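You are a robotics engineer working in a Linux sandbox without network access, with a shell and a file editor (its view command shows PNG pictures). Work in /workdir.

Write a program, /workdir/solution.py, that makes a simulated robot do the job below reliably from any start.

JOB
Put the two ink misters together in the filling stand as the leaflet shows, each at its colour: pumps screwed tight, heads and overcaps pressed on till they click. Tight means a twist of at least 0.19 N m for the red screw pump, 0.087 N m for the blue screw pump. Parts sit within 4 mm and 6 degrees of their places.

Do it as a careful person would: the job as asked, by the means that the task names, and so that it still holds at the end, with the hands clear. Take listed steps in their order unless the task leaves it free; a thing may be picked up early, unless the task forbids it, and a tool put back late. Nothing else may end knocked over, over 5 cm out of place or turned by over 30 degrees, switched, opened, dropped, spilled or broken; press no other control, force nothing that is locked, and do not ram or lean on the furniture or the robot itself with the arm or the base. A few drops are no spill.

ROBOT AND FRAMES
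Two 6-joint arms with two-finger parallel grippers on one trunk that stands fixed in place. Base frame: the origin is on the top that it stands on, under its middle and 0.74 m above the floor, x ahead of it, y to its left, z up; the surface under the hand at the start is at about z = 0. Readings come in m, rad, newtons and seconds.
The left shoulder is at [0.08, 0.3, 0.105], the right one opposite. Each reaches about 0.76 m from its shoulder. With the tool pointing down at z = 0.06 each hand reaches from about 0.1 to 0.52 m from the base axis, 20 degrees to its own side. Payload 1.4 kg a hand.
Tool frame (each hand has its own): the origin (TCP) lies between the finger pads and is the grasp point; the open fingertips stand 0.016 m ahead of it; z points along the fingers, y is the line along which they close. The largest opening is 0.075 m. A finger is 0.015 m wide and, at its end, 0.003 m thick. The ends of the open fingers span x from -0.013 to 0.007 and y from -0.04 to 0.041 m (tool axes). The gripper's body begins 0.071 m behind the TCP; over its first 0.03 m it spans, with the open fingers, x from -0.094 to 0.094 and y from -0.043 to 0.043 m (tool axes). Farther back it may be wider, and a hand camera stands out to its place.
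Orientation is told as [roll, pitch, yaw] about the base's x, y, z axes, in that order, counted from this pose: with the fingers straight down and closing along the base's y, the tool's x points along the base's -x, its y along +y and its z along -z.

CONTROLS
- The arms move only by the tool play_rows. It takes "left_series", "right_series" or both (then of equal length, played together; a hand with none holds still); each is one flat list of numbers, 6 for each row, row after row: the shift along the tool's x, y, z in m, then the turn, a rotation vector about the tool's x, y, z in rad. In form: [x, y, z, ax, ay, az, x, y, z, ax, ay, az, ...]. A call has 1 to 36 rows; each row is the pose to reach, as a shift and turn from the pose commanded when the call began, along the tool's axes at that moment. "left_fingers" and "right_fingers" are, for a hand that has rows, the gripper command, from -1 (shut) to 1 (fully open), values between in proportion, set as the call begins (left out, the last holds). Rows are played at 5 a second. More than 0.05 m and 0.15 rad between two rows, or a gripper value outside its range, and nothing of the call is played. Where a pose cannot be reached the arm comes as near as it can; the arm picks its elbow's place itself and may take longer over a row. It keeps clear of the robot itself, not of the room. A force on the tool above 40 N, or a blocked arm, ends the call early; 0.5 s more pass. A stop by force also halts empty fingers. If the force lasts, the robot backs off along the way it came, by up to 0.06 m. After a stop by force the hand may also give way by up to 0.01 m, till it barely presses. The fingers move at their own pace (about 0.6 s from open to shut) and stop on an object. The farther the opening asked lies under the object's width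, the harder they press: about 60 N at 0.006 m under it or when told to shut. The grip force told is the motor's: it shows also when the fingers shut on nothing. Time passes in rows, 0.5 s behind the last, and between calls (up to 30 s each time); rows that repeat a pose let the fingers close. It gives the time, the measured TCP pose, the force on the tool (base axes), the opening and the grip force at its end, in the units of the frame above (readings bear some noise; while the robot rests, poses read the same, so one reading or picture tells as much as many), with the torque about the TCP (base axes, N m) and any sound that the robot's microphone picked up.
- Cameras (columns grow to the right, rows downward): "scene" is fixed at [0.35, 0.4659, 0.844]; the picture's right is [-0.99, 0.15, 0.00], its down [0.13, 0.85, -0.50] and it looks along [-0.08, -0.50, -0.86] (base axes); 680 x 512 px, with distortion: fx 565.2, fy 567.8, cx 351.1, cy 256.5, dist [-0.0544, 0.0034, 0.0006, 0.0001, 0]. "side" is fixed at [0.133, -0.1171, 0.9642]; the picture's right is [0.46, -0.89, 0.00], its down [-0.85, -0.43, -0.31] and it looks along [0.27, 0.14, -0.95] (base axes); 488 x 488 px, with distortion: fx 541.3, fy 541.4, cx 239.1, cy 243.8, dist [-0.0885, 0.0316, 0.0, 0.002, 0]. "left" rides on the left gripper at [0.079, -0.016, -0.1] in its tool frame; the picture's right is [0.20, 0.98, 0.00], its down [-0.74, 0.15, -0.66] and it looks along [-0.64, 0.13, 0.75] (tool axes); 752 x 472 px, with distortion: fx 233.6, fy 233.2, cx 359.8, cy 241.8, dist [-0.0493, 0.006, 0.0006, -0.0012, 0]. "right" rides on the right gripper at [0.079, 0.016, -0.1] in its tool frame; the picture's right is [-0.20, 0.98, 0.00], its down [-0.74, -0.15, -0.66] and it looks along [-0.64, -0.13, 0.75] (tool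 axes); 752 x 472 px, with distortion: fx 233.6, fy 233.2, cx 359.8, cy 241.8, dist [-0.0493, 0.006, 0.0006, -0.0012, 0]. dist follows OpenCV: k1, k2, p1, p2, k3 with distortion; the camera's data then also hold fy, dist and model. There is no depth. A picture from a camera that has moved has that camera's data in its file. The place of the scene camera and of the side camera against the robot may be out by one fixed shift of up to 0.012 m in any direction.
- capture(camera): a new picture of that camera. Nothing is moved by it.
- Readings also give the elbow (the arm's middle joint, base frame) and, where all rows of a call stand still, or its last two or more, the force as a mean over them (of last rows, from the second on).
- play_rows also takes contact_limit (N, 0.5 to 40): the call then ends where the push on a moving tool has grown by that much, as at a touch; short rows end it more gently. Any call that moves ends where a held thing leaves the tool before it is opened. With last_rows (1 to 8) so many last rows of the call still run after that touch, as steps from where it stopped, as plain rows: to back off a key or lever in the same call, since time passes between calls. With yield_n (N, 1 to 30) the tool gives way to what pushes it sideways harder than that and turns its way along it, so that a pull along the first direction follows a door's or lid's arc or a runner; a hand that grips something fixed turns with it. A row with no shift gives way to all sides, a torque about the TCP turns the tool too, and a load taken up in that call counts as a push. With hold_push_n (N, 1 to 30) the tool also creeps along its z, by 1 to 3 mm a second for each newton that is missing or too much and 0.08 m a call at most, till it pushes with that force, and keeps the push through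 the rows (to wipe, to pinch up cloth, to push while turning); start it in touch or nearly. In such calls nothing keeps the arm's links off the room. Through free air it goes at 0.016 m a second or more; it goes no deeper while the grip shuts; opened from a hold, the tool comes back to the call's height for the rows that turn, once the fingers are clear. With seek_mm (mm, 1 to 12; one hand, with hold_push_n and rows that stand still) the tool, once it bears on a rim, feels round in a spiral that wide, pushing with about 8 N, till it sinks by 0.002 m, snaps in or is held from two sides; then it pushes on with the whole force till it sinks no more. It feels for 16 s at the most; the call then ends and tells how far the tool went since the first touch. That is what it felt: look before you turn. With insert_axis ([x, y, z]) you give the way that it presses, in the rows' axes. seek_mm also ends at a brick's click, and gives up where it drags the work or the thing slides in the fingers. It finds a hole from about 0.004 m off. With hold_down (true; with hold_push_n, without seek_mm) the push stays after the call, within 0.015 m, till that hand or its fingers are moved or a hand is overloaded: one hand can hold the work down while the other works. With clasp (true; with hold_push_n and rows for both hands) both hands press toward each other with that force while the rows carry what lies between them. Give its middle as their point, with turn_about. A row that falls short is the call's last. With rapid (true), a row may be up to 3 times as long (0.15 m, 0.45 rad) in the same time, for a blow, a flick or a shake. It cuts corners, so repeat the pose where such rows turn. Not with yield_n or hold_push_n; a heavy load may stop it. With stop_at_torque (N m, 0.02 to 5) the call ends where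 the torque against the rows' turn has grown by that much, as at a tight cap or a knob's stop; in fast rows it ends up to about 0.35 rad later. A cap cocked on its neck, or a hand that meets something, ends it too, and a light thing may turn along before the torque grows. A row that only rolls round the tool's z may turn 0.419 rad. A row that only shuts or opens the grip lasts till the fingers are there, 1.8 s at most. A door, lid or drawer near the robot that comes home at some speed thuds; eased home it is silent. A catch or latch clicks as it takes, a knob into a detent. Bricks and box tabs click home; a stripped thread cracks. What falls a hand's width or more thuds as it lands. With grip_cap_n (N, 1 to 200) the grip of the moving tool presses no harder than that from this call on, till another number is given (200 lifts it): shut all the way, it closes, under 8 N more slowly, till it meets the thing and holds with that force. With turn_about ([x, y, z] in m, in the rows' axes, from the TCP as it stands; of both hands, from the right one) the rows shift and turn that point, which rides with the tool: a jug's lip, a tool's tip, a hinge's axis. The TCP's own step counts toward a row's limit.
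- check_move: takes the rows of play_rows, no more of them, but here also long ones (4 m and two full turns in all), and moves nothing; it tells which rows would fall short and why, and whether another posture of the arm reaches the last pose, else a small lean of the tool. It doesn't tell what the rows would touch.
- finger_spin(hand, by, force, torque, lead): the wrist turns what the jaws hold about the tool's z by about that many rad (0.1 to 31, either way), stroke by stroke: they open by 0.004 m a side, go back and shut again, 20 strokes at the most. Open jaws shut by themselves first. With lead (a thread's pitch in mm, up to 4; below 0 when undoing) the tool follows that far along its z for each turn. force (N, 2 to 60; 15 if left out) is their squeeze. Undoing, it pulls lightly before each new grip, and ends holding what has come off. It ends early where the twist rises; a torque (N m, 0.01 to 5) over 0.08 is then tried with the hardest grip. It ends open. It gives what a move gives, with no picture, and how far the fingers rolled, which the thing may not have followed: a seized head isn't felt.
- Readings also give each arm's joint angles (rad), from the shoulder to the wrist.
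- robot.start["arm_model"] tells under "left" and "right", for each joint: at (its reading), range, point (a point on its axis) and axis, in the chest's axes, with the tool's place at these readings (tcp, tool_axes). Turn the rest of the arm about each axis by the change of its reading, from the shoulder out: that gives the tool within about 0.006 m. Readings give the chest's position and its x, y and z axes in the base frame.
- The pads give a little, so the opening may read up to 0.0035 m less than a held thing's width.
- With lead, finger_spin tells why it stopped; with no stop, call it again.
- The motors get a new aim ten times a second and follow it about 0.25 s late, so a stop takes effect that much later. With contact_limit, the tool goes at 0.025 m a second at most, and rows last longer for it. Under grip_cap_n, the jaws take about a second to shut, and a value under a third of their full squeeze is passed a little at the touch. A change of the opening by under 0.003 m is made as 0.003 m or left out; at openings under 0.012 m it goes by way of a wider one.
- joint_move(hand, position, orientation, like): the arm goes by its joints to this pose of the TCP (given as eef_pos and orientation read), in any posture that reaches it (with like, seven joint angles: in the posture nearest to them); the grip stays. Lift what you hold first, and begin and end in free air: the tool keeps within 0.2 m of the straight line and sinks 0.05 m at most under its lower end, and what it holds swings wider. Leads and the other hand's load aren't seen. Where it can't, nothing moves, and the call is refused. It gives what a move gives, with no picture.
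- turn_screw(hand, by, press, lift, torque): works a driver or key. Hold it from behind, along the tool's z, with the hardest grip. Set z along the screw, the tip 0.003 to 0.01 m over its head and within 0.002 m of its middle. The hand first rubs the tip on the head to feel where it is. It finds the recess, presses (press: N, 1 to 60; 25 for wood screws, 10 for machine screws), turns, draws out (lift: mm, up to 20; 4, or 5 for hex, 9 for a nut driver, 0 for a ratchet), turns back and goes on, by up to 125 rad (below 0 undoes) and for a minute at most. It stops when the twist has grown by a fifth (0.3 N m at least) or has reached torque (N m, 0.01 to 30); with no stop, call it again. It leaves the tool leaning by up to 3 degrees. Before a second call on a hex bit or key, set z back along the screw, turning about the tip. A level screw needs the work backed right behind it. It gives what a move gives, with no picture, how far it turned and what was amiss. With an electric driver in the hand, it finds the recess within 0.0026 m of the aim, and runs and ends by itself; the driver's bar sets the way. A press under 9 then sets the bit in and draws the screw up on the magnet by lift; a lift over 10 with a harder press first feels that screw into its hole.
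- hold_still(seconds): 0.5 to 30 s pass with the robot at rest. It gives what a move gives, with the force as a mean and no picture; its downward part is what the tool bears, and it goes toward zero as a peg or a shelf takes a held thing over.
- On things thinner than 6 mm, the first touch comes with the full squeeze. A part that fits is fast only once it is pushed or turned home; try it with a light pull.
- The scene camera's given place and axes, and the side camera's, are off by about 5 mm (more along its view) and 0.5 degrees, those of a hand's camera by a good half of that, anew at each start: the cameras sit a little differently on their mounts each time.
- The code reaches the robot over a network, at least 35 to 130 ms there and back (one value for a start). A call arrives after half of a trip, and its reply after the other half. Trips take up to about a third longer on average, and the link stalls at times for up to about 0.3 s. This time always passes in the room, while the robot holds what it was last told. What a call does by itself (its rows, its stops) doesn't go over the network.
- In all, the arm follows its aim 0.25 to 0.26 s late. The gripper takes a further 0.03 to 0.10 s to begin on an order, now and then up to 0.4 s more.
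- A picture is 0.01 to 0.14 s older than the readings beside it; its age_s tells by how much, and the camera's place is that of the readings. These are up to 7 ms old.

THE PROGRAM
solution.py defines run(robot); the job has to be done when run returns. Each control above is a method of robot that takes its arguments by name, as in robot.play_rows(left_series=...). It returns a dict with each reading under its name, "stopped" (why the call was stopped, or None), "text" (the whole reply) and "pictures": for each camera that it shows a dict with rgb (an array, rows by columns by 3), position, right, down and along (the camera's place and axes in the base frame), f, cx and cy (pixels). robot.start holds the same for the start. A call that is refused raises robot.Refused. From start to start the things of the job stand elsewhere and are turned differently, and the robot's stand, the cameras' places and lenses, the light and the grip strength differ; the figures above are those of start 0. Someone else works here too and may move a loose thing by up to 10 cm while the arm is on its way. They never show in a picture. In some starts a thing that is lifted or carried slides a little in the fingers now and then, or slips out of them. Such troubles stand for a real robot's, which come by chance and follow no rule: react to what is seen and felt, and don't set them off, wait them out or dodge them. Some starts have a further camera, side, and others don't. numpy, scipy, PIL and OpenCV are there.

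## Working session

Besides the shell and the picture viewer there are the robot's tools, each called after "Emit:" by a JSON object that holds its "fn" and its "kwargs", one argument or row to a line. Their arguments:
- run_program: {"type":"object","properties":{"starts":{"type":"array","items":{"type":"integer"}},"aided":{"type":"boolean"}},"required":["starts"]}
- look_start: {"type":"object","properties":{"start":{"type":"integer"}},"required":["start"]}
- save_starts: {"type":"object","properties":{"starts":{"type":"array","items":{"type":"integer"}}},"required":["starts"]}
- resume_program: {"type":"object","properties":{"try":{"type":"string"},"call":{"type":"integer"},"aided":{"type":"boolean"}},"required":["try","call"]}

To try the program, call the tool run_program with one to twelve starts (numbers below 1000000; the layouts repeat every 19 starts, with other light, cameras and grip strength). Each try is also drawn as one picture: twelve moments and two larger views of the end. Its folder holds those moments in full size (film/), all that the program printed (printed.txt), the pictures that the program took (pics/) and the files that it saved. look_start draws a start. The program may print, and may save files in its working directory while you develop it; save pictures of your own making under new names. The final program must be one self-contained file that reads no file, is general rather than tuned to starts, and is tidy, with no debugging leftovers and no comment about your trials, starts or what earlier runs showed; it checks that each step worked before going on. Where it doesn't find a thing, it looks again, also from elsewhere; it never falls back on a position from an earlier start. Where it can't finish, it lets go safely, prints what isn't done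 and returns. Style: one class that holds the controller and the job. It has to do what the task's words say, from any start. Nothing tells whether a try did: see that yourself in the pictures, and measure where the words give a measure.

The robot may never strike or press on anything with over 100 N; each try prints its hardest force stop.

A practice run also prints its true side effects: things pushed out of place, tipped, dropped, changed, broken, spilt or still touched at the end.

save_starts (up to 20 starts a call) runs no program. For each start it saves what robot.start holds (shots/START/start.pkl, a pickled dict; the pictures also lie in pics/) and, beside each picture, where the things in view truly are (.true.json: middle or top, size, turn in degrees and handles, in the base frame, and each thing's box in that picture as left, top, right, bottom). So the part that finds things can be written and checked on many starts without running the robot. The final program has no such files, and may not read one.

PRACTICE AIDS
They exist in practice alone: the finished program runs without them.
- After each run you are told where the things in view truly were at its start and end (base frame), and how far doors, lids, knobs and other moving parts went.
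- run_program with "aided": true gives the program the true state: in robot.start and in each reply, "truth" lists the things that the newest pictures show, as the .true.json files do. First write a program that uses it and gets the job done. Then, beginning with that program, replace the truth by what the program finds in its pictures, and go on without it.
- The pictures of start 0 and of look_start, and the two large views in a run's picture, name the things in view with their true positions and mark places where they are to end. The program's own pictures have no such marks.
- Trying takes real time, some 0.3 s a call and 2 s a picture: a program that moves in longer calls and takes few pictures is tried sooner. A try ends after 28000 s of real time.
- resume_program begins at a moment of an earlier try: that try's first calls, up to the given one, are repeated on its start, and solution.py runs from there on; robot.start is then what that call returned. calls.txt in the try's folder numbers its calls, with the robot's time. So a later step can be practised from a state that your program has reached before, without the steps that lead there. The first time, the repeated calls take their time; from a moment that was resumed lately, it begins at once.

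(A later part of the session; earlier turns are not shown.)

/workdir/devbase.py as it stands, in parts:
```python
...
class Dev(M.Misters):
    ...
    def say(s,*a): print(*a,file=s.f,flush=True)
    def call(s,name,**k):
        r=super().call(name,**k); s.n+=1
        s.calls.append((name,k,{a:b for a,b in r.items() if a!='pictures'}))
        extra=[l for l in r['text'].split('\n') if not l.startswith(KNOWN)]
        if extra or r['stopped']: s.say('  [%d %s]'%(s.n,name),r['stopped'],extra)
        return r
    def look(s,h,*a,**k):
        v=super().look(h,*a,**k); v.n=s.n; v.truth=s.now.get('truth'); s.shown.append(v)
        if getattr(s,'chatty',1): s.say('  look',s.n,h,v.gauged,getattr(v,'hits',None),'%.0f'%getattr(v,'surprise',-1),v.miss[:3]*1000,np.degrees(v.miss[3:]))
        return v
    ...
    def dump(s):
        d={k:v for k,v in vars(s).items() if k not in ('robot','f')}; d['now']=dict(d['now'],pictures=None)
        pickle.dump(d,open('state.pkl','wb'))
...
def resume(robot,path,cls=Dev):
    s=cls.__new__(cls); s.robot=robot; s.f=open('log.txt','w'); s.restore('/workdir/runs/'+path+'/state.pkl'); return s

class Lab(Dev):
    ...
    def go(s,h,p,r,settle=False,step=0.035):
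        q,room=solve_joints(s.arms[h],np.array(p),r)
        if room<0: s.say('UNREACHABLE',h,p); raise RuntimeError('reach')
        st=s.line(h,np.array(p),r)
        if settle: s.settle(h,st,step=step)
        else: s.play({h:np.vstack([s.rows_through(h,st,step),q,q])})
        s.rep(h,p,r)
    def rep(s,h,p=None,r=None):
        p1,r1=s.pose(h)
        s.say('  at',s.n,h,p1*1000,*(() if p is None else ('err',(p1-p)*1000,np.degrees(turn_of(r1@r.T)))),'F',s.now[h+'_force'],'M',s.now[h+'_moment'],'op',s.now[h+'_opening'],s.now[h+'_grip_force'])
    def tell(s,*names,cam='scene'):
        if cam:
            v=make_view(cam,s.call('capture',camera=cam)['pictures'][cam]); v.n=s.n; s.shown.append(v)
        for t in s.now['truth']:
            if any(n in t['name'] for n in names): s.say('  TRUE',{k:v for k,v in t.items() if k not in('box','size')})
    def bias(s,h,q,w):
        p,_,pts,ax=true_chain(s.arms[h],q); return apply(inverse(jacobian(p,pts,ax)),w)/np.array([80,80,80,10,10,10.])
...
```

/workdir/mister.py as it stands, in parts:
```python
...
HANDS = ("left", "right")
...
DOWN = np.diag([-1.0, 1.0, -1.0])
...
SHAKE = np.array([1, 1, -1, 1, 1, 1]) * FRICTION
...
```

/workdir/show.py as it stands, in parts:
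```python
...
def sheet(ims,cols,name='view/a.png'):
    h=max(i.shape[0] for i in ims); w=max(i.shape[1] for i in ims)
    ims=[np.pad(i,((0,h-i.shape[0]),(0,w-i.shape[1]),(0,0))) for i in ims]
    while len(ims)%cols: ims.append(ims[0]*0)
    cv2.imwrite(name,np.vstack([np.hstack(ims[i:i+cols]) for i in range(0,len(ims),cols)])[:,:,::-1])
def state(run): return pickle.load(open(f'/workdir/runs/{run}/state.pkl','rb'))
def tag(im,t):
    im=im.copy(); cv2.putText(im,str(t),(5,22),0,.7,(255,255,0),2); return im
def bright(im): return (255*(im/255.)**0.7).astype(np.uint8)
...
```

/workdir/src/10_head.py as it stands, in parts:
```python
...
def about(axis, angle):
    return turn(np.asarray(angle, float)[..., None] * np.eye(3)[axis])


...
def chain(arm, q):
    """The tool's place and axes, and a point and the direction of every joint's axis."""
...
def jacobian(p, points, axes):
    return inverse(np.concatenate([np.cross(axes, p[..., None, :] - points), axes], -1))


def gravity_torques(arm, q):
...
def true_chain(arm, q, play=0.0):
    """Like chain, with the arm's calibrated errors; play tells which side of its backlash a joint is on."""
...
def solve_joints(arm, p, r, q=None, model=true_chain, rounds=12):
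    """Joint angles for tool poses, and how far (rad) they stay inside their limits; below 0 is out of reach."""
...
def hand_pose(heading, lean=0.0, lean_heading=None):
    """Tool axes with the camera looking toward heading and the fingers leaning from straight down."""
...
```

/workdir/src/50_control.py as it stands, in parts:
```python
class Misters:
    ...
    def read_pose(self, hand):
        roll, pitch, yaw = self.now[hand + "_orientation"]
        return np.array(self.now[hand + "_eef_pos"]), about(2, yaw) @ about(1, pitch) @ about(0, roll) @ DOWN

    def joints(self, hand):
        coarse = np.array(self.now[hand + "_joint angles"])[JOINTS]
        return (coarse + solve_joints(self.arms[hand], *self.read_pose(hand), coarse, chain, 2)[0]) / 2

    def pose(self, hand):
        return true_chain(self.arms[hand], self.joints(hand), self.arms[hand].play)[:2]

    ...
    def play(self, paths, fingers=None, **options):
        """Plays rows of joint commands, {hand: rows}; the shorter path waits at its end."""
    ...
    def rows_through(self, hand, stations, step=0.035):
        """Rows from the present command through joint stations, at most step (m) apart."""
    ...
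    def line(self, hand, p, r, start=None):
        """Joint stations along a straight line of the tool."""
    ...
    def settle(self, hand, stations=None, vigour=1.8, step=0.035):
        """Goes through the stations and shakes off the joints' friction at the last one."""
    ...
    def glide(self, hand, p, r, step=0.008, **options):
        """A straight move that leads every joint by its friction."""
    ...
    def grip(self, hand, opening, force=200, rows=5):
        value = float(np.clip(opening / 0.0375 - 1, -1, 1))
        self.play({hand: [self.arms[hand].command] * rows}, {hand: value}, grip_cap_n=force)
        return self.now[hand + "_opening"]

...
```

```bash
cd /workdir && cat runs/015_start0/log.txt; tail -3 runs/014_start0/calls.txt
```

```text
    161 [ -1.34  61.35  76.12  14.91 -14.71 -36.81] [0.5, -0.1, 17.1] [-0.13, -0.01, 0.07]
    162 [ -3.22  66.48  67.63  28.01 -16.35 -34.94] [-0.1, 0.3, 17.8] [-0.15, 0.03, 0.06]
    163 [  0.35  73.79  57.78  31.41  -7.43 -34.49] [-0.3, 0.5, 17.1] [-0.05, 0.12, 0.05]
  Y [('stand', -2.0, 0, 0.038, [0.315, 0.053]), ('bottle', -3.0, 1, 0.098, [0.271, 0.063]), ('pump', 92.0, 1, 0.121, [0.271, 0.063])]
    170 [ -0.63  65.33  69.58  17.56 -11.45 -33.08] [0.4, 0.2, 16.8] [-0.18, -0.02, 0.08]
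    171 [  0.21  67.87  65.95  26.07 -13.1  -31.51] [0.2, 0.4, 17.1] [-0.22, 0.02, 0.09]
    172 [  0.92  76.43  53.15  35.93 -12.95 -35.69] [-0.9, 0.5, 15.7] [-0.01, 0.12, 0.05]
  Y [('stand', -2.0, 0, 0.038, [0.315, 0.053]), ('bottle', -10.0, 0, 0.098, [0.271, 0.062]), ('pump', -10.0, 1, 0.12, [0.271, 0.062])]
    179 [  0.27  76.98  70.31  25.71  -8.37 -31.7 ] [0.4, 1.0, 21.6] [-0.15, 0.07, 0.03]
    180 [ -1.87  77.53  69.21  31.19  -6.15 -28.51] [-0.3, 1.0, 21.3] [-0.13, 0.18, 0.09]
    181 [ -2.25  83.19  60.84  31.57  -4.78 -37.24] [-1.0, 1.0, 20.5] [-0.05, 0.21, 0.06]
  Y [('stand', -2.0, 0, 0.038, [0.315, 0.053]), ('bottle', -15.0, 1, 0.099, [0.271, 0.061]), ('pump', -111.0, 1, 0.12, [0.271, 0.061])]
    188 [  0.51  66.81  66.89  20.23 -11.62 -32.9 ] [-1.3, -0.9, 18.4] [0.13, -0.06, 0.03]
    189 [ -2.71  66.16  66.89  21.92 -26.16 -52.05] [-1.0, -0.4, 19.6] [0.0, -0.25, 0.27]
    190 [ -2.41  79.69  47.34  41.17 -24.34 -41.76] [0.1, 1.2, 16.9] [-0.19, -0.01, 0.16]
  Y [('stand', -2.0, 0, 0.038, [0.315, 0.053]), ('bottle', -66.0, 0, 0.098, [0.272, 0.064]), ('pump', 148.0, 0, 0.119, [0.272, 0.064])]
    197 [ -0.9   63.84  74.26  11.03 -20.68 -55.77] [0.6, 0.4, 19.8] [-0.2, -0.1, 0.28]
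    198 [  1.78  68.78  67.51  24.77 -20.7  -62.05] [-0.4, 0.0, 18.0] [-0.23, -0.06, 0.37]
    199 [  0.96  79.15  53.89  36.35  -9.68 -47.78] [-1.2, 1.9, 17.5] [-0.13, -0.02, 0.17]
  Y [('stand', -3.0, 0, 0.038, [0.315, 0.053]), ('bottle', -164.0, 0, 0.098, [0.271, 0.062]), ('pump', 48.0, 0, 0.119, [0.271, 0.062])]
    206 [ -1.19  74.15  64.1   22.04 -13.4  -55.95] [-0.8, -1.4, 20.7] [0.17, -0.08, 0.36]
    207 [ -0.11  74.13  63.93  34.15 -15.62 -47.83] [-1.7, -0.2, 18.5] [-0.01, -0.02, 0.21]
    208 [ -0.52  81.74  53.51  40.57  -8.63 -50.33] [-2.7, -0.7, 18.5] [0.04, 0.0, 0.23]
  Y [('stand', -3.0, 0, 0.038, [0.315, 0.053]), ('bottle', 95.0, 0, 0.098, [0.27, 0.062]), ('pump', -53.0, 0, 0.119, [0.27, 0.062])]
148 269.3 s capture
149 271.2 s play_rows
150 272.6 s play_rows
```

```bash
cd /workdir && tail -1 runs/015_start0/calls.txt && cat > solution.py <<'EOF'
import sys; sys.path.insert(0,'/workdir')
from devbase import *
def run(robot):
    b=resume(robot,'015_start0',Lab); h='left'; a=b.arms[h]; b.chatty=1
    W=np.array([-0.005,0,0])
    try:
        H=np.array([0.2703,0.0622,0.0])+W
        r=hand_pose(-0.8,0.3)
        T=lambda P,z,r=r:np.r_[P[:2],z]-0.008*r[:,2]
        b.go(h,T(H,0.15),hand_pose(-1.6,0.3)); b.go(h,T(H,0.15),r,True); b.look(h)
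        D=np.array([0.349,-0.038,0])+W
        b.go(h,T(D,0.14),r); b.go(h,T(D,0.04),r,True); b.look(h); b.tell('red spray head',cam=None)
        b.glide(h,T(D,0.019),r,0.005); b.settle(h,b.line(h,T(D,0.019),r),1.4); b.rep(h,T(D,0.019),r); b.look(h)
        b.grip(h,0,25,7); b.rep(h); b.look(h,False); b.tell('red spray head',cam=None)
        b.go(h,T(D,0.15),r); b.go(h,T(H,0.135),r,True); b.look(h); b.tell('red s',cam=None)
        q0=solve_joints(a,T(H,0.128),r)[0]
        b.glide(h,T(H,0.128),r,0.003); b.rep(h,T(H,0.128),r)
        for N in (3,6,9,12,15,18,22,26):
            q=solve_joints(a,T(H,b.pose(h)[0][2]-0.0076),r)[0]
            c=q+b.bias(h,q,[0,0,-N,0,0,0])
            b.play({h:np.vstack([b.rows_through(h,[c],0.004),c])}); b.rep(h)
            b.look(h,False); b.tell('red spray head',cam=None)
        b.play({h:b.rows_through(h,[b.joints(h)],0.01)})
        b.grip(h,0.04,35,3); b.go(h,T(H,0.15),r,True); b.look(h); b.tell('red s',cam=None)
    finally: b.dump()
EOF
```

```text
204 397.1 s play_rows
```

Emit:
{"fn": "resume_program", "kwargs": {
  "try": "015_start0",
  "call": 204,
  "aided": true
}}

```text
start 0: the program ran to its end; ended at 451 s after 35 calls; force stops 0; side effects: none; picture: runs/016_start0/film.png
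truly, at the start (base frame, m): filling stand middle [0.315, 0.053, 0.023], turned -2.0 degrees; red spray bottle middle [0.323, -0.105, 0.051], turned 79.0 degrees; blue spray bottle middle [0.385, 0.134, 0.051], turned -104.0 degrees; red screw pump middle [0.425, -0.173, 0.066], turned -90.0 degrees; red spray head middle [0.349, -0.038, 0.015], turned -115.0 degrees; red overcap middle [0.366, 0.292, 0.021], turned -88.0 degrees; blue screw pump middle [0.425, -0.107, 0.066], turned -90.0 degrees; blue spray head middle [0.287, 0.266, 0.015], turned 109.0 degrees; blue overcap middle [0.473, -0.001, 0.021], turned 166.0 degrees; pump rack middle [0.425, -0.14, 0.045], turned -90.0 degrees; mister project board middle [0.355, 0.1, 0.004], turned -90.0 degrees; mister leaflet middle [0.629, 0.09, 0.133], turned -91.0 degrees; folded teal t-shirt middle [0.326, -0.704, 0.01], turned -91.0 degrees; folded teal t-shirt middle [0.321, -0.709, 0.03], turned -89.0 degrees
truly, at the end (base frame, m): filling stand middle [0.315, 0.053, 0.023], turned -3.0 degrees; red spray bottle middle [0.27, 0.063, 0.055], turned 94.0 degrees; blue spray bottle middle [0.385, 0.134, 0.051], turned -104.0 degrees; red screw pump middle [0.27, 0.063, 0.072], turned -54.0 degrees; red spray head middle [0.322, -0.038, 0.015], turned -30.0 degrees; red overcap middle [0.366, 0.292, 0.021], turned -88.0 degrees; blue screw pump middle [0.425, -0.107, 0.066], turned -90.0 degrees; blue spray head middle [0.287, 0.266, 0.015], turned 109.0 degrees; blue overcap middle [0.473, -0.001, 0.021], turned 166.0 degrees; mister project board middle [0.355, 0.1, 0.004], turned -90.0 degrees; pump rack middle [0.425, -0.14, 0.045], turned -90.0 degrees; mister leaflet middle [0.629, 0.09, 0.133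], turned -91.0 degrees
```

```bash
cd /workdir && cat runs/016_start0/log.txt | grep -v look | cut -c1-170; python -c "
from show import *
s=state('016_start0'); v=[x for x in s['shown'] if x.camera!='scene']
sheet([tag(cv2.resize(bright(x.rgb)[130:280,290:440],None,fx=2.2,fy=2.2),x.n) for x in v[:6]+v[-2:]],4)
"
```

```text
  at 212 left [264.15  65.64 149.55] err [ 0.5   1.74 -8.09] [0.97 0.03 0.48] F [-1.1, 0.0, -1.0] M [0.01, -0.04, 0.04] op 0.0396 0.0
  at 213 left [263.72  64.06 157.73] err [0.07 0.16 0.09] [-0.13 -0.22  0.04] F [-0.7, 0.0, -0.2] M [-0.01, -0.04, 0.02] op 0.0396 0.1
  at 215 left [345.34 -34.72 150.84] err [2.99 1.58 3.2 ] [-0.67 -0.56 -0.34] F [-2.2, 2.0, -2.0] M [-0.02, -0.02, -0.02] op 0.0396 0.1
  at 216 left [341.49 -34.69  44.72] err [-0.86  1.61 -2.92] [ 0.46  0.3  -0.11] F [0.7, -1.0, 0.1] M [0.05, 0.0, -0.02] op 0.0396 0.0
  TRUE {'name': 'red spray head', 'centre': [0.349, -0.038, 0.015], 'yaw': -115.0, 'tilt': 0, 'foot_top_z': [0.008, 0.021]}
  at 219 left [342.39 -37.    30.68] err [ 0.04 -0.7   4.04] [-0.44 -0.33  0.04] F [-0.7, 0.2, -0.3] M [-0.05, 0.0, -0.02] op 0.0396 0.0
  at 221 left [342.73 -37.34  31.53] F [-0.3, 1.6, 0.1] M [-0.02, 0.01, -0.01] op 0.0128 18.0
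  TRUE {'name': 'red spray head', 'centre': [0.349, -0.039, 0.015], 'yaw': -116.0, 'tilt': 0, 'foot_top_z': [0.008, 0.022]}
  at 223 left [344.66 -38.48 162.67] err [ 2.31 -2.18  5.03] [-1.05 -0.87  0.12] F [-1.4, 1.4, -0.7] M [-0.05, 0.02, 0.03] op 0.0128 17.7
  at 224 left [263.96  63.23 140.93] err [ 0.31 -0.67 -1.71] [ 0.04  0.21 -0.05] F [-1.3, 0.2, -1.6] M [-0.04, -0.04, -0.02] op 0.0128 22.9
  TRUE {'name': 'red spray bottle', 'centre': [0.271, 0.065, 0.056], 'yaw': 96.0, 'tilt': 5, 'foot_top_z': [0.011, 0.101]}
  TRUE {'name': 'red screw pump', 'centre': [0.271, 0.067, 0.074], 'yaw': -53.0, 'tilt': 5, 'foot_top_z': [0.025, 0.122]}
  TRUE {'name': 'red spray head', 'centre': [0.27, 0.062, 0.124], 'yaw': -116.0, 'tilt': 1, 'foot_top_z': [0.118, 0.131]}
  at 226 left [265.2   61.35 138.66] err [ 1.54 -2.55  3.02] [-0.6  -0.55 -0.13] F [1.5, -1.6, 2.8] M [-0.01, 0.02, 0.0] op 0.0128 23.6
  at 227 left [265.8   61.81 138.46] F [0.1, -0.3, 2.2] M [-0.01, -0.03, -0.01] op 0.0128 23.0
  TRUE {'name': 'red spray head', 'centre': [0.272, 0.06, 0.122], 'yaw': -116.0, 'tilt': 0, 'foot_top_z': [0.115, 0.128]}
  at 229 left [264.65  61.56 138.21] F [0.1, 0.9, 4.4] M [0.01, -0.01, -0.01] op 0.0128 23.7
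  TRUE {'name': 'red spray head', 'centre': [0.271, 0.06, 0.122], 'yaw': -116.0, 'tilt': 0, 'foot_top_z': [0.115, 0.128]}
  at 231 left [264.74  61.78 137.76] F [-0.3, -0.9, 6.9] M [0.0, -0.03, -0.02] op 0.0128 24.1
  TRUE {'name': 'red spray head', 'centre': [0.271, 0.06, 0.122], 'yaw': -116.0, 'tilt': 0, 'foot_top_z': [0.115, 0.128]}
  at 233 left [264.83  62.32 137.58] F [-0.2, -0.9, 7.6] M [0.04, -0.03, 0.0] op 0.0128 24.2
  TRUE {'name': 'red spray head', 'centre': [0.271, 0.06, 0.122], 'yaw': -116.0, 'tilt': 0, 'foot_top_z': [0.115, 0.128]}
  at 235 left [263.62  61.43 136.88] F [-0.5, -2.8, 11.9] M [0.06, -0.05, 0.0] op 0.0128 23.9
  TRUE {'name': 'red spray head', 'centre': [0.269, 0.059, 0.121], 'yaw': -117.0, 'tilt': 1, 'foot_top_z': [0.115, 0.128]}
  at 237 left [261.89  57.07 135.79] F [0.5, -2.1, 15.1] M [-0.02, -0.05, -0.03] op 0.0128 23.6
  TRUE {'name': 'red spray head', 'centre': [0.268, 0.054, 0.12], 'yaw': -118.0, 'tilt': 2, 'foot_top_z': [0.114, 0.127]}
  at 239 left [261.38  57.42 134.72] F [-0.5, -1.5, 19.0] M [0.03, -0.11, 0.02] op 0.0132 24.5
  TRUE {'name': 'red spray head', 'centre': [0.268, 0.054, 0.12], 'yaw': -119.0, 'tilt': 4, 'foot_top_z': [0.113, 0.128]}
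  at 241 left [260.47  58.99 130.42] F [-0.6, -0.8, 22.7] M [0.05, -0.1, -0.02] op 0.0132 23.7
  TRUE {'name': 'red spray head', 'centre': [0.268, 0.054, 0.12], 'yaw': -119.0, 'tilt': 5, 'foot_top_z': [0.113, 0.128]}
  at 245 left [263.48  63.92 158.05] err [-0.18  0.03  0.41] [-0.09 -0.03 -0.06] F [-0.4, -0.1, 1.1] M [0.02, -0.01, 0.0] op 0.04 0.1
  TRUE {'name': 'red spray bottle', 'centre': [0.27, 0.063, 0.055], 'yaw': 94.0, 'tilt': 0, 'foot_top_z': [0.012, 0.098]}
  TRUE {'name': 'red screw pump', 'centre': [0.27, 0.063, 0.072], 'yaw': -54.0, 'tilt': 0, 'foot_top_z': [0.026, 0.119]}
  TRUE {'name': 'red spray head', 'centre': [0.322, -0.038, 0.015], 'yaw': -30.0, 'tilt': 90, 'foot_top_z': [0.005, 0.025]}
```

View /workdir/view/a.png

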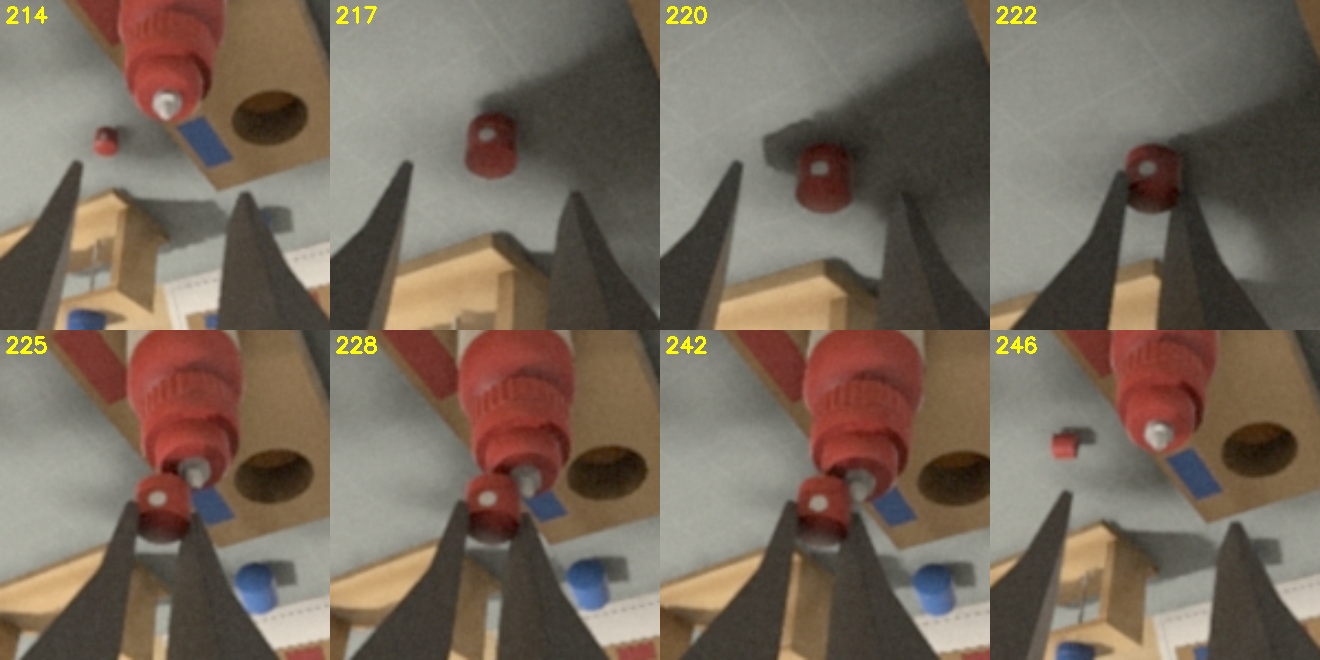

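```bash
cd /workdir && cat > solution.py <<'EOF'
import sys; sys.path.insert(0,'/workdir')
from devbase import *
def run(robot):
    b=Lab(robot); rng=np.random.default_rng(1); data=[]
    try:
        for h in HANDS:
            a=b.arms[h]; sg=1 if h=='left' else -1
            p=np.array([0.36,0.3*sg,0.15]); b.say('start',b.now[h+'_eef_pos'])
            r=b.call('joint_move',hand=h,position=p.tolist(),orientation=[0,-0.2,0]); b.say(r['text'])
            a.command=solve_joints(a,p,about(1,-0.2)@DOWN,model=chain)[0]
        for P,hd,ln in (([0.22,0.3,0.16],0,0.3),([0.34,0.3,0.15],0,0.3),([0.46,0.3,0.16],0,0.4),([0.40,0.34,0.2],1.0,0.6),([0.40,0.36,0.05],-0.5,0.3)):
            Q={h:solve_joints(b.arms[h],np.array(P)*[1,1 if h=='left' else -1,1],hand_pose(hd*(1 if h=='left' else -1),ln),model=chain)[0] for h in HANDS}
            if P[2]<0.1: continue
            def rec(tag): data.append((tag,{h:(b.arms[h].command.copy(),b.joints(h),np.r_[b.now[h+'_force'],b.now[h+'_moment']],Q[h]) for h in HANDS}))
            b.play({h:b.rows_through(h,[Q[h]]) for h in HANDS})
            S=np.array([1,1,-1,1,1,1.])
            for s in (1,-1,1,-1):
                b.play({h:b.rows_through(h,[Q[h]+s*S*0.06],0.006) for h in HANDS}); rec(('ramp',s))
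            for amp,n,rep,low in ((0.03,9,2,0.3),(0.04,17,2,0.15),(0.045,17,1,0.15),(0.06,34,1,0.1),(0.035,11,3,0.2)):
              for s in (1,-1):
                b.play({h:b.rows_through(h,[Q[h]+s*S*0.05],0.02) for h in HANDS})
                f=np.repeat(np.linspace(1,low,n)*(-1)**np.arange(n),rep)*-s
                b.play({h:np.vstack([Q[h]+f[:,None]*amp*SHAKE/0.015,Q[h]]) for h in HANDS}); rec(('dith',amp,n,rep,s))
    finally:
        b.data=data; b.dump()
EOF
```

```text
(no output)
```

Emit:
{"fn": "run_program", "kwargs": {
  "starts": [0,2,5]
}}

```text
start 0: the program ran to its end; ended at 317 s after 102 calls; force stops 0; side effects: none; picture: runs/017_start0/film.png
truly, at the start (base frame, m): filling stand middle [0.315, 0.053, 0.023], turned -2.0 degrees; red spray bottle middle [0.323, -0.105, 0.051], turned 79.0 degrees; blue spray bottle middle [0.385, 0.134, 0.051], turned -104.0 degrees; red screw pump middle [0.425, -0.173, 0.066], turned -90.0 degrees; red spray head middle [0.349, -0.038, 0.015], turned -115.0 degrees; red overcap middle [0.366, 0.292, 0.021], turned -88.0 degrees; blue screw pump middle [0.425, -0.107, 0.066], turned -90.0 degrees; blue spray head middle [0.287, 0.266, 0.015], turned 109.0 degrees; blue overcap middle [0.473, -0.001, 0.021], turned 166.0 degrees; pump rack middle [0.425, -0.14, 0.045], turned -90.0 degrees; mister project board middle [0.355, 0.1, 0.004], turned -90.0 degrees; mister leaflet middle [0.629, 0.09, 0.133], turned -91.0 degrees; folded teal t-shirt middle [0.326, -0.704, 0.01], turned -91.0 degrees; folded teal t-shirt middle [0.321, -0.709, 0.03], turned -89.0 degrees
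truly, at the end (base frame, m): filling stand middle [0.315, 0.053, 0.023], turned -2.0 degrees; red spray bottle middle [0.323, -0.105, 0.051], turned 79.0 degrees; blue spray bottle middle [0.385, 0.134, 0.051], turned -104.0 degrees; red screw pump middle [0.425, -0.173, 0.066], turned -90.0 degrees; red spray head middle [0.349, -0.038, 0.015], turned -115.0 degrees; red overcap middle [0.366, 0.292, 0.021], turned -88.0 degrees; blue screw pump middle [0.425, -0.107, 0.066], turned -90.0 degrees; blue spray head middle [0.287, 0.266, 0.015], turned 109.0 degrees; blue overcap middle [0.473, -0.001, 0.021], turned 166.0 degrees; pump rack middle [0.425, -0.14, 0.045], turned -90.0 degrees; mister project board middle [0.355, 0.1, 0.004], turned -90.0 degrees; mister leaflet middle [0.629, 0.09, 0.133], turned -91.0 degrees; folded teal t-shirt middle [0.321, -0.709, 0.03], turned -89.0 degrees; folded teal t-shirt middle [0.326, -0.704, 0.01], turned -91.0 degrees

start 2: the program ran to its end; ended at 318 s after 102 calls; force stops 0; side effects: none; picture: runs/017_start2/film.png
truly, at the start (base frame, m): filling stand middle [0.291, 0.074, 0.023], turned 150.0 degrees; red spray bottle middle [0.455, 0.09, 0.051], turned -100.0 degrees; blue spray bottle middle [0.35, 0.264, 0.051], turned 82.0 degrees; red screw pump middle [0.425, -0.173, 0.066], turned -90.0 degrees; red spray head middle [0.282, -0.033, 0.015], turned -62.0 degrees; red overcap middle [0.367, 0.323, 0.021], turned 123.0 degrees; blue screw pump middle [0.425, -0.107, 0.066], turned -90.0 degrees; blue spray head middle [0.289, 0.206, 0.015], turned 41.0 degrees; blue overcap middle [0.455, 0.02, 0.024], turned -90.0 degrees; pump rack middle [0.425, -0.14, 0.045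], turned -90.0 degrees; mister project board middle [0.355, 0.1, 0.004], turned -90.0 degrees; mister leaflet middle [0.625, 0.1, 0.133], turned -90.0 degrees; folded teal t-shirt middle [0.326, -0.704, 0.01], turned -91.0 degrees; folded teal t-shirt middle [0.321, -0.709, 0.03], turned -89.0 degrees
truly, at the end (base frame, m): filling stand middle [0.291, 0.074, 0.023], turned 150.0 degrees; red spray bottle middle [0.455, 0.09, 0.051], turned -100.0 degrees; blue spray bottle middle [0.35, 0.264, 0.051], turned 82.0 degrees; red screw pump middle [0.425, -0.173, 0.066], turned -90.0 degrees; red spray head middle [0.282, -0.033, 0.015], turned -62.0 degrees; red overcap middle [0.367, 0.323, 0.021], turned 123.0 degrees; blue screw pump middle [0.425, -0.107, 0.066], turned -90.0 degrees; blue spray head middle [0.289, 0.206, 0.015], turned 41.0 degrees; blue overcap middle [0.455, 0.02, 0.024], turned -90.0 degrees; pump rack middle [0.425, -0.14, 0.045], turned -90.0 degrees; mister project board middle [0.355, 0.1, 0.004], turned -90.0 degrees; mister leaflet middle [0.625, 0.1, 0.133], turned -90.0 degrees; folded teal t-shirt middle [0.321, -0.709, 0.03], turned -89.0 degrees; folded teal t-shirt middle [0.326, -0.704, 0.01], turned -91.0 degrees

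start 5: the program ran to its end; ended at 321 s after 102 calls; force stops 0; side effects: none; picture: runs/017_start5/film.png
truly, at the start (base frame, m): filling stand middle [0.327, 0.043, 0.023], turned 150.0 degrees; red spray bottle middle [0.308, 0.205, 0.051], turned -89.0 degrees; blue spray bottle middle [0.446, 0.169, 0.051], turned -132.0 degrees; red screw pump middle [0.41, -0.266, 0.066], turned -85.0 degrees; red spray head middle [0.374, -0.13, 0.015], turned -52.0 degrees; red overcap middle [0.355, 0.173, 0.021], turned -1.0 degrees; blue screw pump middle [0.413, -0.197, 0.066], turned -90.0 degrees; blue spray head middle [0.28, 0.157, 0.015], turned 14.0 degrees; blue overcap middle [0.405, -0.09, 0.021], turned 176.0 degrees; pump rack middle [0.413, -0.23, 0.045], turned -90.0 degrees; mister project board middle [0.343, 0.01, 0.004], turned -90.0 degrees; mister leaflet middle [0.628, 0.012, 0.133], turned -91.0 degrees
truly, at the end (base frame, m): filling stand middle [0.327, 0.043, 0.023], turned 150.0 degrees; red spray bottle middle [0.308, 0.205, 0.051], turned -89.0 degrees; blue spray bottle middle [0.446, 0.169, 0.051], turned -132.0 degrees; red screw pump middle [0.41, -0.266, 0.066], turned -85.0 degrees; red spray head middle [0.374, -0.13, 0.015], turned -52.0 degrees; red overcap middle [0.355, 0.173, 0.021], turned -1.0 degrees; blue screw pump middle [0.413, -0.197, 0.066], turned -90.0 degrees; blue spray head middle [0.28, 0.157, 0.015], turned 14.0 degrees; blue overcap middle [0.405, -0.09, 0.021], turned 176.0 degrees; pump rack middle [0.413, -0.23, 0.045], turned -90.0 degrees; mister project board middle [0.343, 0.01, 0.004], turned -90.0 degrees; mister leaflet middle [0.628, 0.012, 0.133], turned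 -91.0 degrees
```

```bash
cd /workdir && grep -v "^left_\|^right_\|^chest" runs/017_start0/log.txt | head; cat > an5.py <<'EOF'
from show import *; from mister import *
np.set_printoptions(precision=1,suppress=True,linewidth=200)
for run in ('017_start0','017_start2','017_start5'):
    s=state(run); D=s['data']; print(run)
    for h in HANDS:
        a=s['arms'][h]; res={}
        for k in range(0,len(D),14):
            blk=D[k:k+14]; Q=blk[0][1][h][3]
            lag=np.array([(d[1][h][0]-d[1][h][1])*1000 for d in blk[:4]])
            mid=(lag[2]+lag[3])/2; 
            print(' ',h[0],'tau',gravity_torques(a,Q)[1:4],'fric',np.abs(lag[2]-lag[3])/2,'mid',mid, 'dith mean',np.mean([(d[1][h][0]-d[1][h][1])*1000 for d in blk[4:]],0))
            for d in blk[4:]:
                e=chain(a,d[1][h][1])[0]-chain(a,Q)[0]; res.setdefault(d[0][1:4],[]).append(np.r_[(d[1][h][1]-Q)*1000,e*1000])
        for k,v in res.items(): v=np.array(v); print('    ',k,'sd',np.sqrt(np.mean((v[::2]-v[1::2])**2,0)/2),'rms',np.sqrt(np.mean(v[:,6:]**2,0)))
EOF
python an5.py
```

```text
start [0.398, 0.2946, 0.1143]
time_s: 1.1
start [0.3987, -0.2942, 0.1216]
time_s: 2.1
017_start0
  l tau [1.2 4.9 0.6] fric [ 5.7  7.6 14.4 17.5 16.7 15.8] mid [ 3.5 -3.1  0.7 -1.3 -0.2  1.1] dith mean [-1.5 -1.2 -3.3  1.6 -1.8 -1.4]
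  l tau [4.5 5.1 0.6] fric [ 4.9 17.5 22.6 21.8 15.8 15.9] mid [-1.1  2.7 -3.8 -0.7 -1.  -2.3] dith mean [-1.7  0.3 -4.5  0.4 -1.9 -0.3]
  l tau [7.4 5.2 0.7] fric [ 6.  16.2 11.2 14.8 17.5 14.9] mid [-0.2  1.6 -6.6  1.3 -0.8 -0.5] dith mean [-2.1  0.  -5.6  1.2 -1.7 -1. ]
  l tau [5.5 5.  0.6] fric [ 6.6 19.6 19.9 21.3 19.  17.2] mid [-3.6  4.5 -9.9  0.1 -2.8 -1.5] dith mean [-3.8  1.5 -6.8  1.2 -0.2 -4.1]
     (0.03, 9, 2) sd [1.1 1.9 2.2 1.5 1.9 1.1 0.5 0.1 0.6] rms [0.7 0.7 1.1]
     (0.04, 17, 2) sd [1.8 3.6 1.9 2.4 1.1 1.5 0.1 0.4 1. ] rms [0.9 0.7 1.5]
     (0.045, 17, 1) sd [0.6 5.8 2.3 4.9 3.7 1.6 1.1 0.6 1.8] rms [1.1 1.1 2. ]
     (0.06, 34, 1) sd [1.1 0.8 2.9 2.  0.9 0.8 0.2 0.2 0.6] rms [0.7 0.6 1.5]
     (0.035, 11, 3) sd [1.4 3.8 2.2 3.  1.1 2.9 0.1 0.5 0.9] rms [0.8 1.  1.8]
  r tau [1.2 4.9 0.6] fric [10.6  4.7 14.1 19.1 19.7 17.1] mid [ 2.1  1.8 -4.5  0.  -0.   2.2] dith mean [-1.6 -2.2 -1.5  0.9 -1.7 -1.1]
  r tau [4.5 5.1 0.6] fric [ 9.2 17.6 20.3 19.5 19.7 18.9] mid [-3.1 -2.1 -1.3  0.5 -3.3 -4. ] dith mean [-0.8 -3.6  1.5 -1.9 -0.6  0.4]
  r tau [7.4 5.2 0.7] fric [ 5.1 20.3 13.9 18.  14.6 12.3] mid [-2.3 -4.9  2.9 -4.  -1.3 -0.9] dith mean [-1.5 -4.2 -0.6 -0.8 -0.4 -0.6]
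  r tau [5.5 5.  0.6] fric [ 5.8 20.2 20.8 19.5 18.8 15.3] mid [-2.3 -3.2 -0.8 -1.8 -0.1 -2.2] dith mean [-3.3 -4.3 -0.6 -1.6 -0.2 -2.8]
     (0.03, 9, 2) sd [2.1 1.4 2.8 2.4 1.2 2.6 0.5 0.6 0.5] rms [0.6 0.7 1. ]
     (0.04, 17, 2) sd [0.8 1.8 3.6 1.7 0.7 1.3 0.2 0.2 1.2] rms [0.4 0.8 1.9]
     (0.045, 17, 1) sd [1.5 4.1 1.8 3.1 6.  2.7 0.6 0.5 1.3] rms [0.5 0.7 1.6]
     (0.06, 34, 1) sd [1.2 0.9 5.3 3.1 1.2 0.7 0.3 0.2 1.4] rms [0.3 0.7 1.6]
     (0.035, 11, 3) sd [1.6 3.2 2.3 1.7 1.2 1.7 0.3 0.3 0.9] rms [0.5 0.8 1.7]
017_start2
  l tau [1.2 4.9 0.6] fric [ 6.2  6.9 16.4 17.  17.9 13.7] mid [-4.4 -3.  -0.6 -3.2 -5.  -3.7] dith mean [-0.5 -1.4 -2.7  1.1 -0.8  1. ]
  l tau [4.5 5.1 0.6] fric [ 5.2 14.2 14.5 17.3 18.2 14.5] mid [-0.3 -2.4 -0.5 -0.6 -0.   0.7] dith mean [ 1.3 -2.1 -2.4  0.7  0.1  1. ]
  l tau [7.4 5.2 0.7] fric [ 4.2 22.8 18.4 18.5 15.8 11. ] mid [ 0.3 -4.2  1.3 -3.2 -2.4  0.2] dith mean [ 0.4  0.5 -4.6  0.8 -0.5  1.4]
  l tau [5.5 5.  0.6] fric [ 6.2 16.4 17.5 21.6 20.9 16. ] mid [-0.3  1.9 -5.6  0.2  2.9  2.5] dith mean [-0.5 -1.5 -3.9 -0.1  0.9 -0. ]
     (0.03, 9, 2) sd [1.2 3.1 4.3 1.9 1.  1.4 0.6 0.3 1.3] rms [0.6 0.5 1.3]
     (0.04, 17, 2) sd [1.4 1.7 1.8 1.8 0.7 1.3 0.4 0.5 0.5] rms [0.5 0.5 1.8]
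     (0.045, 17, 1) sd [1.6 6.2 1.2 4.  5.  1.8 0.7 0.6 2.2] rms [0.9 0.6 2.2]
     (0.06, 34, 1) sd [1.2 2.2 1.9 0.7 1.1 0.7 0.4 0.4 0.7] rms [0.6 0.5 1.5]
     (0.035, 11, 3) sd [0.7 3.2 2.6 2.2 1.4 1.3 0.5 0.2 0.9] rms [0.5 0.5 1.2]
  r tau [1.2 4.9 0.6] fric [ 8.8  7.3 17.  16.6 13.4 13.7] mid [ 3.2 -0.9  0.3 -3.7 -0.2  4.9] dith mean [-0.1 -0.8 -3.   0.1 -0.4 -0.6]
  r tau [4.5 5.1 0.6] fric [ 4.1 17.  19.1 18.8 12.9 10.2] mid [-0.6 -0.  -1.3 -2.6 -1.6 -1. ] dith mean [-0.7 -0.9 -2.5 -0.3 -1.8 -0.5]
  r tau [7.4 5.2 0.7] fric [ 4.  19.  15.2 18.1 13.1 11.2] mid [ 1.8  1.5 -2.1 -3.2  3.6  3.3] dith mean [-1.   2.  -7.6  1.5 -1.2  0.9]
  r tau [5.5 5.  0.6] fric [ 6.7 16.5 19.9 22.4 18.  11.7] mid [-2.2  0.1 -3.5 -2.5 -1.7 -2.7] dith mean [-1.4  1.5 -7.8  1.3  1.7 -1.8]
     (0.03, 9, 2) sd [1.3 2.4 1.1 2.2 0.8 2.3 0.3 0.6 0.5] rms [0.9 0.6 1.3]
     (0.04, 17, 2) sd [0.7 2.9 2.5 1.2 2.3 1.6 0.5 0.3 0.6] rms [1.  0.5 1.3]
     (0.045, 17, 1) sd [2.2 3.9 3.  5.5 3.5 2.5 1.  0.3 1.7] rms [1.1 0.4 2. ]
     (0.06, 34, 1) sd [1.3 1.9 2.8 1.9 0.8 1.2 0.3 0.4 0.5] rms [0.9 0.4 1.5]
     (0.035, 11, 3) sd [1.3 2.6 2.6 2.1 1.2 1.  0.3 0.6 0.5] rms [1.1 1.  1.4]
017_start5
  l tau [1.2 4.9 0.6] fric [ 9.6  9.5 15.4 19.1 18.3 16.2] mid [-3.5 -2.6 -2.5 -0.2 -2.   0.2] dith mean [-0.1 -2.  -2.9  1.7 -0.5  0.1]
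  l tau [4.5 5.1 0.6] fric [ 8.9 15.5 14.8 16.9 16.7 12. ] mid [-0.1 -4.   1.7 -2.5 -2.   0.6] dith mean [ 0.5 -2.3 -2.1  0.4 -0.6  1.5]
  l tau [7.4 5.2 0.7] fric [ 4.3 20.9 13.5 16.4 14.1 11.3] mid [ 1.5 -0.5 -7.   2.2  0.4  1.5] dith mean [ 0.  -0.9 -7.9  3.1 -1.2  1.3]
  l tau [5.5 5.  0.6] fric [11.2 14.8 15.7 21.9 23.9 18. ] mid [-2.4  0.8 -5.7 -0.5 -0.1 -2. ] dith mean [-1.2 -0.1 -8.5  3.4 -0.3 -0.3]
     (0.03, 9, 2) sd [1.5 1.5 3.8 3.2 1.3 1.7 0.7 0.4 1.5] rms [0.7 0.5 1.8]
     (0.04, 17, 2) sd [1.4 1.9 2.2 1.2 1.2 0.9 0.3 0.4 0.7] rms [0.7 0.5 2.2]
     (0.045, 17, 1) sd [1.4 6.3 1.4 5.5 3.6 2.1 1.2 0.3 2.6] rms [0.9 0.5 2.7]
     (0.06, 34, 1) sd [1.4 2.7 2.2 1.2 1.1 1.  0.4 0.3 1.2] rms [0.5 0.3 2.2]
     (0.035, 11, 3) sd [1.1 3.5 1.6 3.1 2.1 1.9 0.4 0.5 1.1] rms [0.8 0.7 2.5]
  r tau [1.2 4.9 0.6] fric [ 6.5  7.9 14.8 18.2 16.1 14.5] mid [-4.6 -1.7 -2.7 -0.7 -3.2 -2.9] dith mean [ 0.8 -2.3 -2.2  0.7 -1.5  0.4]
  r tau [4.5 5.1 0.6] fric [ 8.5 18.8 21.1 19.5 18.4 14.8] mid [ 1.2 -3.6  2.3 -2.9 -1.3 -0.9] dith mean [ 0.6 -3.3 -1.6  0.4 -0.7  1.3]
  r tau [7.4 5.2 0.7] fric [ 4.3 19.4 13.9 14.9 15.5 11.3] mid [-1.8 -5.5 -0.5 -2.  -1.3 -1.7] dith mean [ 0.3 -0.2 -5.1  2.3 -0.3  1.6]
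  r tau [5.5 5.  0.6] fric [ 7.1 14.9 16.8 20.4 20.5 16.7] mid [ -1.3   2.5 -10.    5.1   1.7   3.7] dith mean [-0.7 -0.9 -7.5  3.9 -0.6 -0.3]
     (0.03, 9, 2) sd [0.6 1.6 1.5 2.  1.6 1.5 0.3 0.2 0.7] rms [0.4 0.5 1.6]
     (0.04, 17, 2) sd [1.5 1.4 2.6 2.7 2.8 1.5 0.5 0.6 0.3] rms [0.5 0.5 1.6]
     (0.045, 17, 1) sd [0.5 6.  1.6 3.6 3.3 1.2 0.8 0.5 2.4] rms [0.7 0.6 2.4]
     (0.06, 34, 1) sd [1.8 1.9 0.8 1.8 0.9 0.7 0.3 0.3 0.7] rms [0.5 0.6 1.7]
     (0.035, 11, 3) sd [1.7 3.3 3.9 2.8 1.7 0.6 0.3 0.1 0.5] rms [0.5 0.5 1.8]
```

```bash
cd /workdir && cat >> devbase.py <<'EOF'
    def anchor(s,h):
        a=s.arms[h]; p,r=s.read_pose(h)
        s.call('joint_move',hand=h,position=list(s.now[h+'_eef_pos']),orientation=list(s.now[h+'_orientation']))
        a.command=solve_joints(a,p,r,s.joints(h),chain)[0]; a.droop=np.zeros(6)
    def shake(s,h,centre,mask=1):
        a=s.arms[h]; f=np.repeat(np.linspace(1,0.3,9)*(-1)**np.arange(9),2)
        s.play({h:np.vstack([s.rows_through(h,[centre]),centre+f[:,None]*np.array([.014,.03,-.032,.03,.028,.026])*mask,centre])}); a.play=a.play*(1-np.asarray(mask))
    def place(s,h,goal,tol=0.001,via=None):
        a=s.arms[h]
        if via is not None: s.play({h:s.rows_through(h,via)})
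        for k in range(3):
            s.shake(h,goal+a.droop); miss=goal-s.joints(h); a.droop=a.droop+0.7*miss
            e=true_chain(a,goal)[0]-s.pose(h)[0]; s.say('   place',e*1000)
            if np.linalg.norm(e)<tol: break
    def trim(s,h,point,target,tol=0.0003):
        """point (tool frame) is to reach target when joint 2 alone moves on"""
        a=s.arms[h]
        for k in range(5):
            q=s.joints(h); p,r,pts,ax=true_chain(a,q,a.play); x=p+r@point
            d=np.linalg.solve(jacobian(x,pts,ax)[:3][:,[1,3,4]],target-x)
            e=np.linalg.norm(d[1:])*0.19; s.say('   trim',d*1000,'%.2f'%(e*1000))
            if e<tol or k==4: break
            c=a.command.copy(); c[3:5]=q[3:5]+d[1:]+a.droop[3:5]; s.shake(h,c,np.array([0,0,0,1,1,0]))
            a.droop[3:5]+=0.5*(q[3:5]+d[1:]-s.joints(h)[3:5])
        return d[0]
    def swing(s,h,angle,rate=0.006):
        a=s.arms[h]; q=s.joints(h); c=a.command.copy(); c[1]=q[1]+a.droop[1]+np.sign(angle)*0.017+angle
        n=2+int(abs(c[1]-a.command[1])/rate); s.play({h:a.command+(c-a.command)*np.linspace(0,1,n+1)[1:,None]})
EOF
cat > solution.py <<'EOF'
import sys; sys.path.insert(0,'/workdir')
from devbase import *
def run(robot):
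    b=resume(robot,'015_start0',Lab); h='left'; a=b.arms[h]; b.chatty=0
    W=np.array([-0.005,0,0])
    try:
        H=np.array([0.2703,0.0625,0.0])+W
        r=hand_pose(-0.8,0.3)
        T=lambda P,z,r=r:np.r_[P[:2],z]-0.008*r[:,2]
        Q=lambda P,z,r=r:solve_joints(a,T(P,z,r),r)[0]
        b.go(h,T(H,0.15),hand_pose(-1.6,0.3)); b.anchor(h); b.go(h,T(H,0.15),r); b.look(h)
        D=np.array([0.349,-0.038,0])+W
        b.go(h,T(D,0.14),r); b.go(h,T(D,0.04),r); b.place(h,Q(D,0.04)); b.look(h)
        b.place(h,Q(D,0.021),0.0007); b.rep(h,T(D,0.021),r); b.look(h)
        b.grip(h,0,25,7); b.rep(h); b.look(h,False); b.tell('red spray head',cam=None)
        p,r1=b.pose(h); foot=r1.T@(np.r_[D[:2],0.008]-p); b.say('foot',foot*1000)
        b.go(h,T(D,0.15),r); b.go(h,T(H,0.15),r)
        for off in ([0,0],):
            tgt=np.r_[H[:2]+off,0.119]
            q=solve_joints(a,tgt-r@foot,r)[0]; q[1]-=0.012; b.place(h,q,0.0015); d=b.trim(h,foot,tgt); b.look(h); b.tell('red s',cam=None)
            for k in range(3):
                b.swing(h,d+0.005 if k==0 else 0.006); p,r1=b.pose(h); b.say('foot at',(p+r1@foot-tgt)*1000,b.now[h+'_force']); b.look(h,False); b.tell('red s',cam=None)
            for N in (6,10,14,18,22,26):
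                p,r1=b.pose(h); q=solve_joints(a,np.r_[tgt[:2],(p+r1@foot)[2]]-r@foot,r)[0]
                c=q+b.bias(h,q,[0,0,-N,0,0,0])+a.droop
                b.play({h:np.vstack([b.rows_through(h,[c],0.004),c])}); p,r1=b.pose(h); b.say('foot at',N,(p+r1@foot-tgt)*1000,b.now[h+'_force'])
                b.look(h,False); b.tell('red spray head',cam=None)
        b.play({h:b.rows_through(h,[b.joints(h)],0.01)})
        b.grip(h,0.04,35,3); b.go(h,T(H,0.15),r); b.look(h); b.tell('red s',cam=None)
    finally: b.dump()
EOF
```

```text
(no output)
```

Emit:
{"fn": "resume_program", "kwargs": {
  "try": "015_start0",
  "call": 204,
  "aided": true
}}

```text
start 0: the program ran to its end; ended at 486 s after 47 calls; force stops 0; side effects: none; picture: runs/018_start0/film.png
truly, at the start (base frame, m): filling stand middle [0.315, 0.053, 0.023], turned -2.0 degrees; red spray bottle middle [0.323, -0.105, 0.051], turned 79.0 degrees; blue spray bottle middle [0.385, 0.134, 0.051], turned -104.0 degrees; red screw pump middle [0.425, -0.173, 0.066], turned -90.0 degrees; red spray head middle [0.349, -0.038, 0.015], turned -115.0 degrees; red overcap middle [0.366, 0.292, 0.021], turned -88.0 degrees; blue screw pump middle [0.425, -0.107, 0.066], turned -90.0 degrees; blue spray head middle [0.287, 0.266, 0.015], turned 109.0 degrees; blue overcap middle [0.473, -0.001, 0.021], turned 166.0 degrees; pump rack middle [0.425, -0.14, 0.045], turned -90.0 degrees; mister project board middle [0.355, 0.1, 0.004], turned -90.0 degrees; mister leaflet middle [0.629, 0.09, 0.133], turned -91.0 degrees; folded teal t-shirt middle [0.326, -0.704, 0.01], turned -91.0 degrees; folded teal t-shirt middle [0.321, -0.709, 0.03], turned -89.0 degrees
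truly, at the end (base frame, m): filling stand middle [0.315, 0.053, 0.023], turned -3.0 degrees; red spray bottle middle [0.269, 0.062, 0.055], turned 95.0 degrees; blue spray bottle middle [0.385, 0.134, 0.051], turned -104.0 degrees; red screw pump middle [0.269, 0.062, 0.072], turned -53.0 degrees; red spray head middle [0.269, 0.062, 0.121], turned -116.0 degrees; red overcap middle [0.366, 0.292, 0.021], turned -88.0 degrees; blue screw pump middle [0.425, -0.107, 0.066], turned -90.0 degrees; blue spray head middle [0.287, 0.266, 0.015], turned 109.0 degrees; blue overcap middle [0.473, -0.001, 0.021], turned 166.0 degrees; mister project board middle [0.355, 0.1, 0.004], turned -90.0 degrees; pump rack middle [0.425, -0.14, 0.045], turned -90.0 degrees; mister leaflet middle [0.629, 0.09, 0.133], turned -91.0 degrees
```

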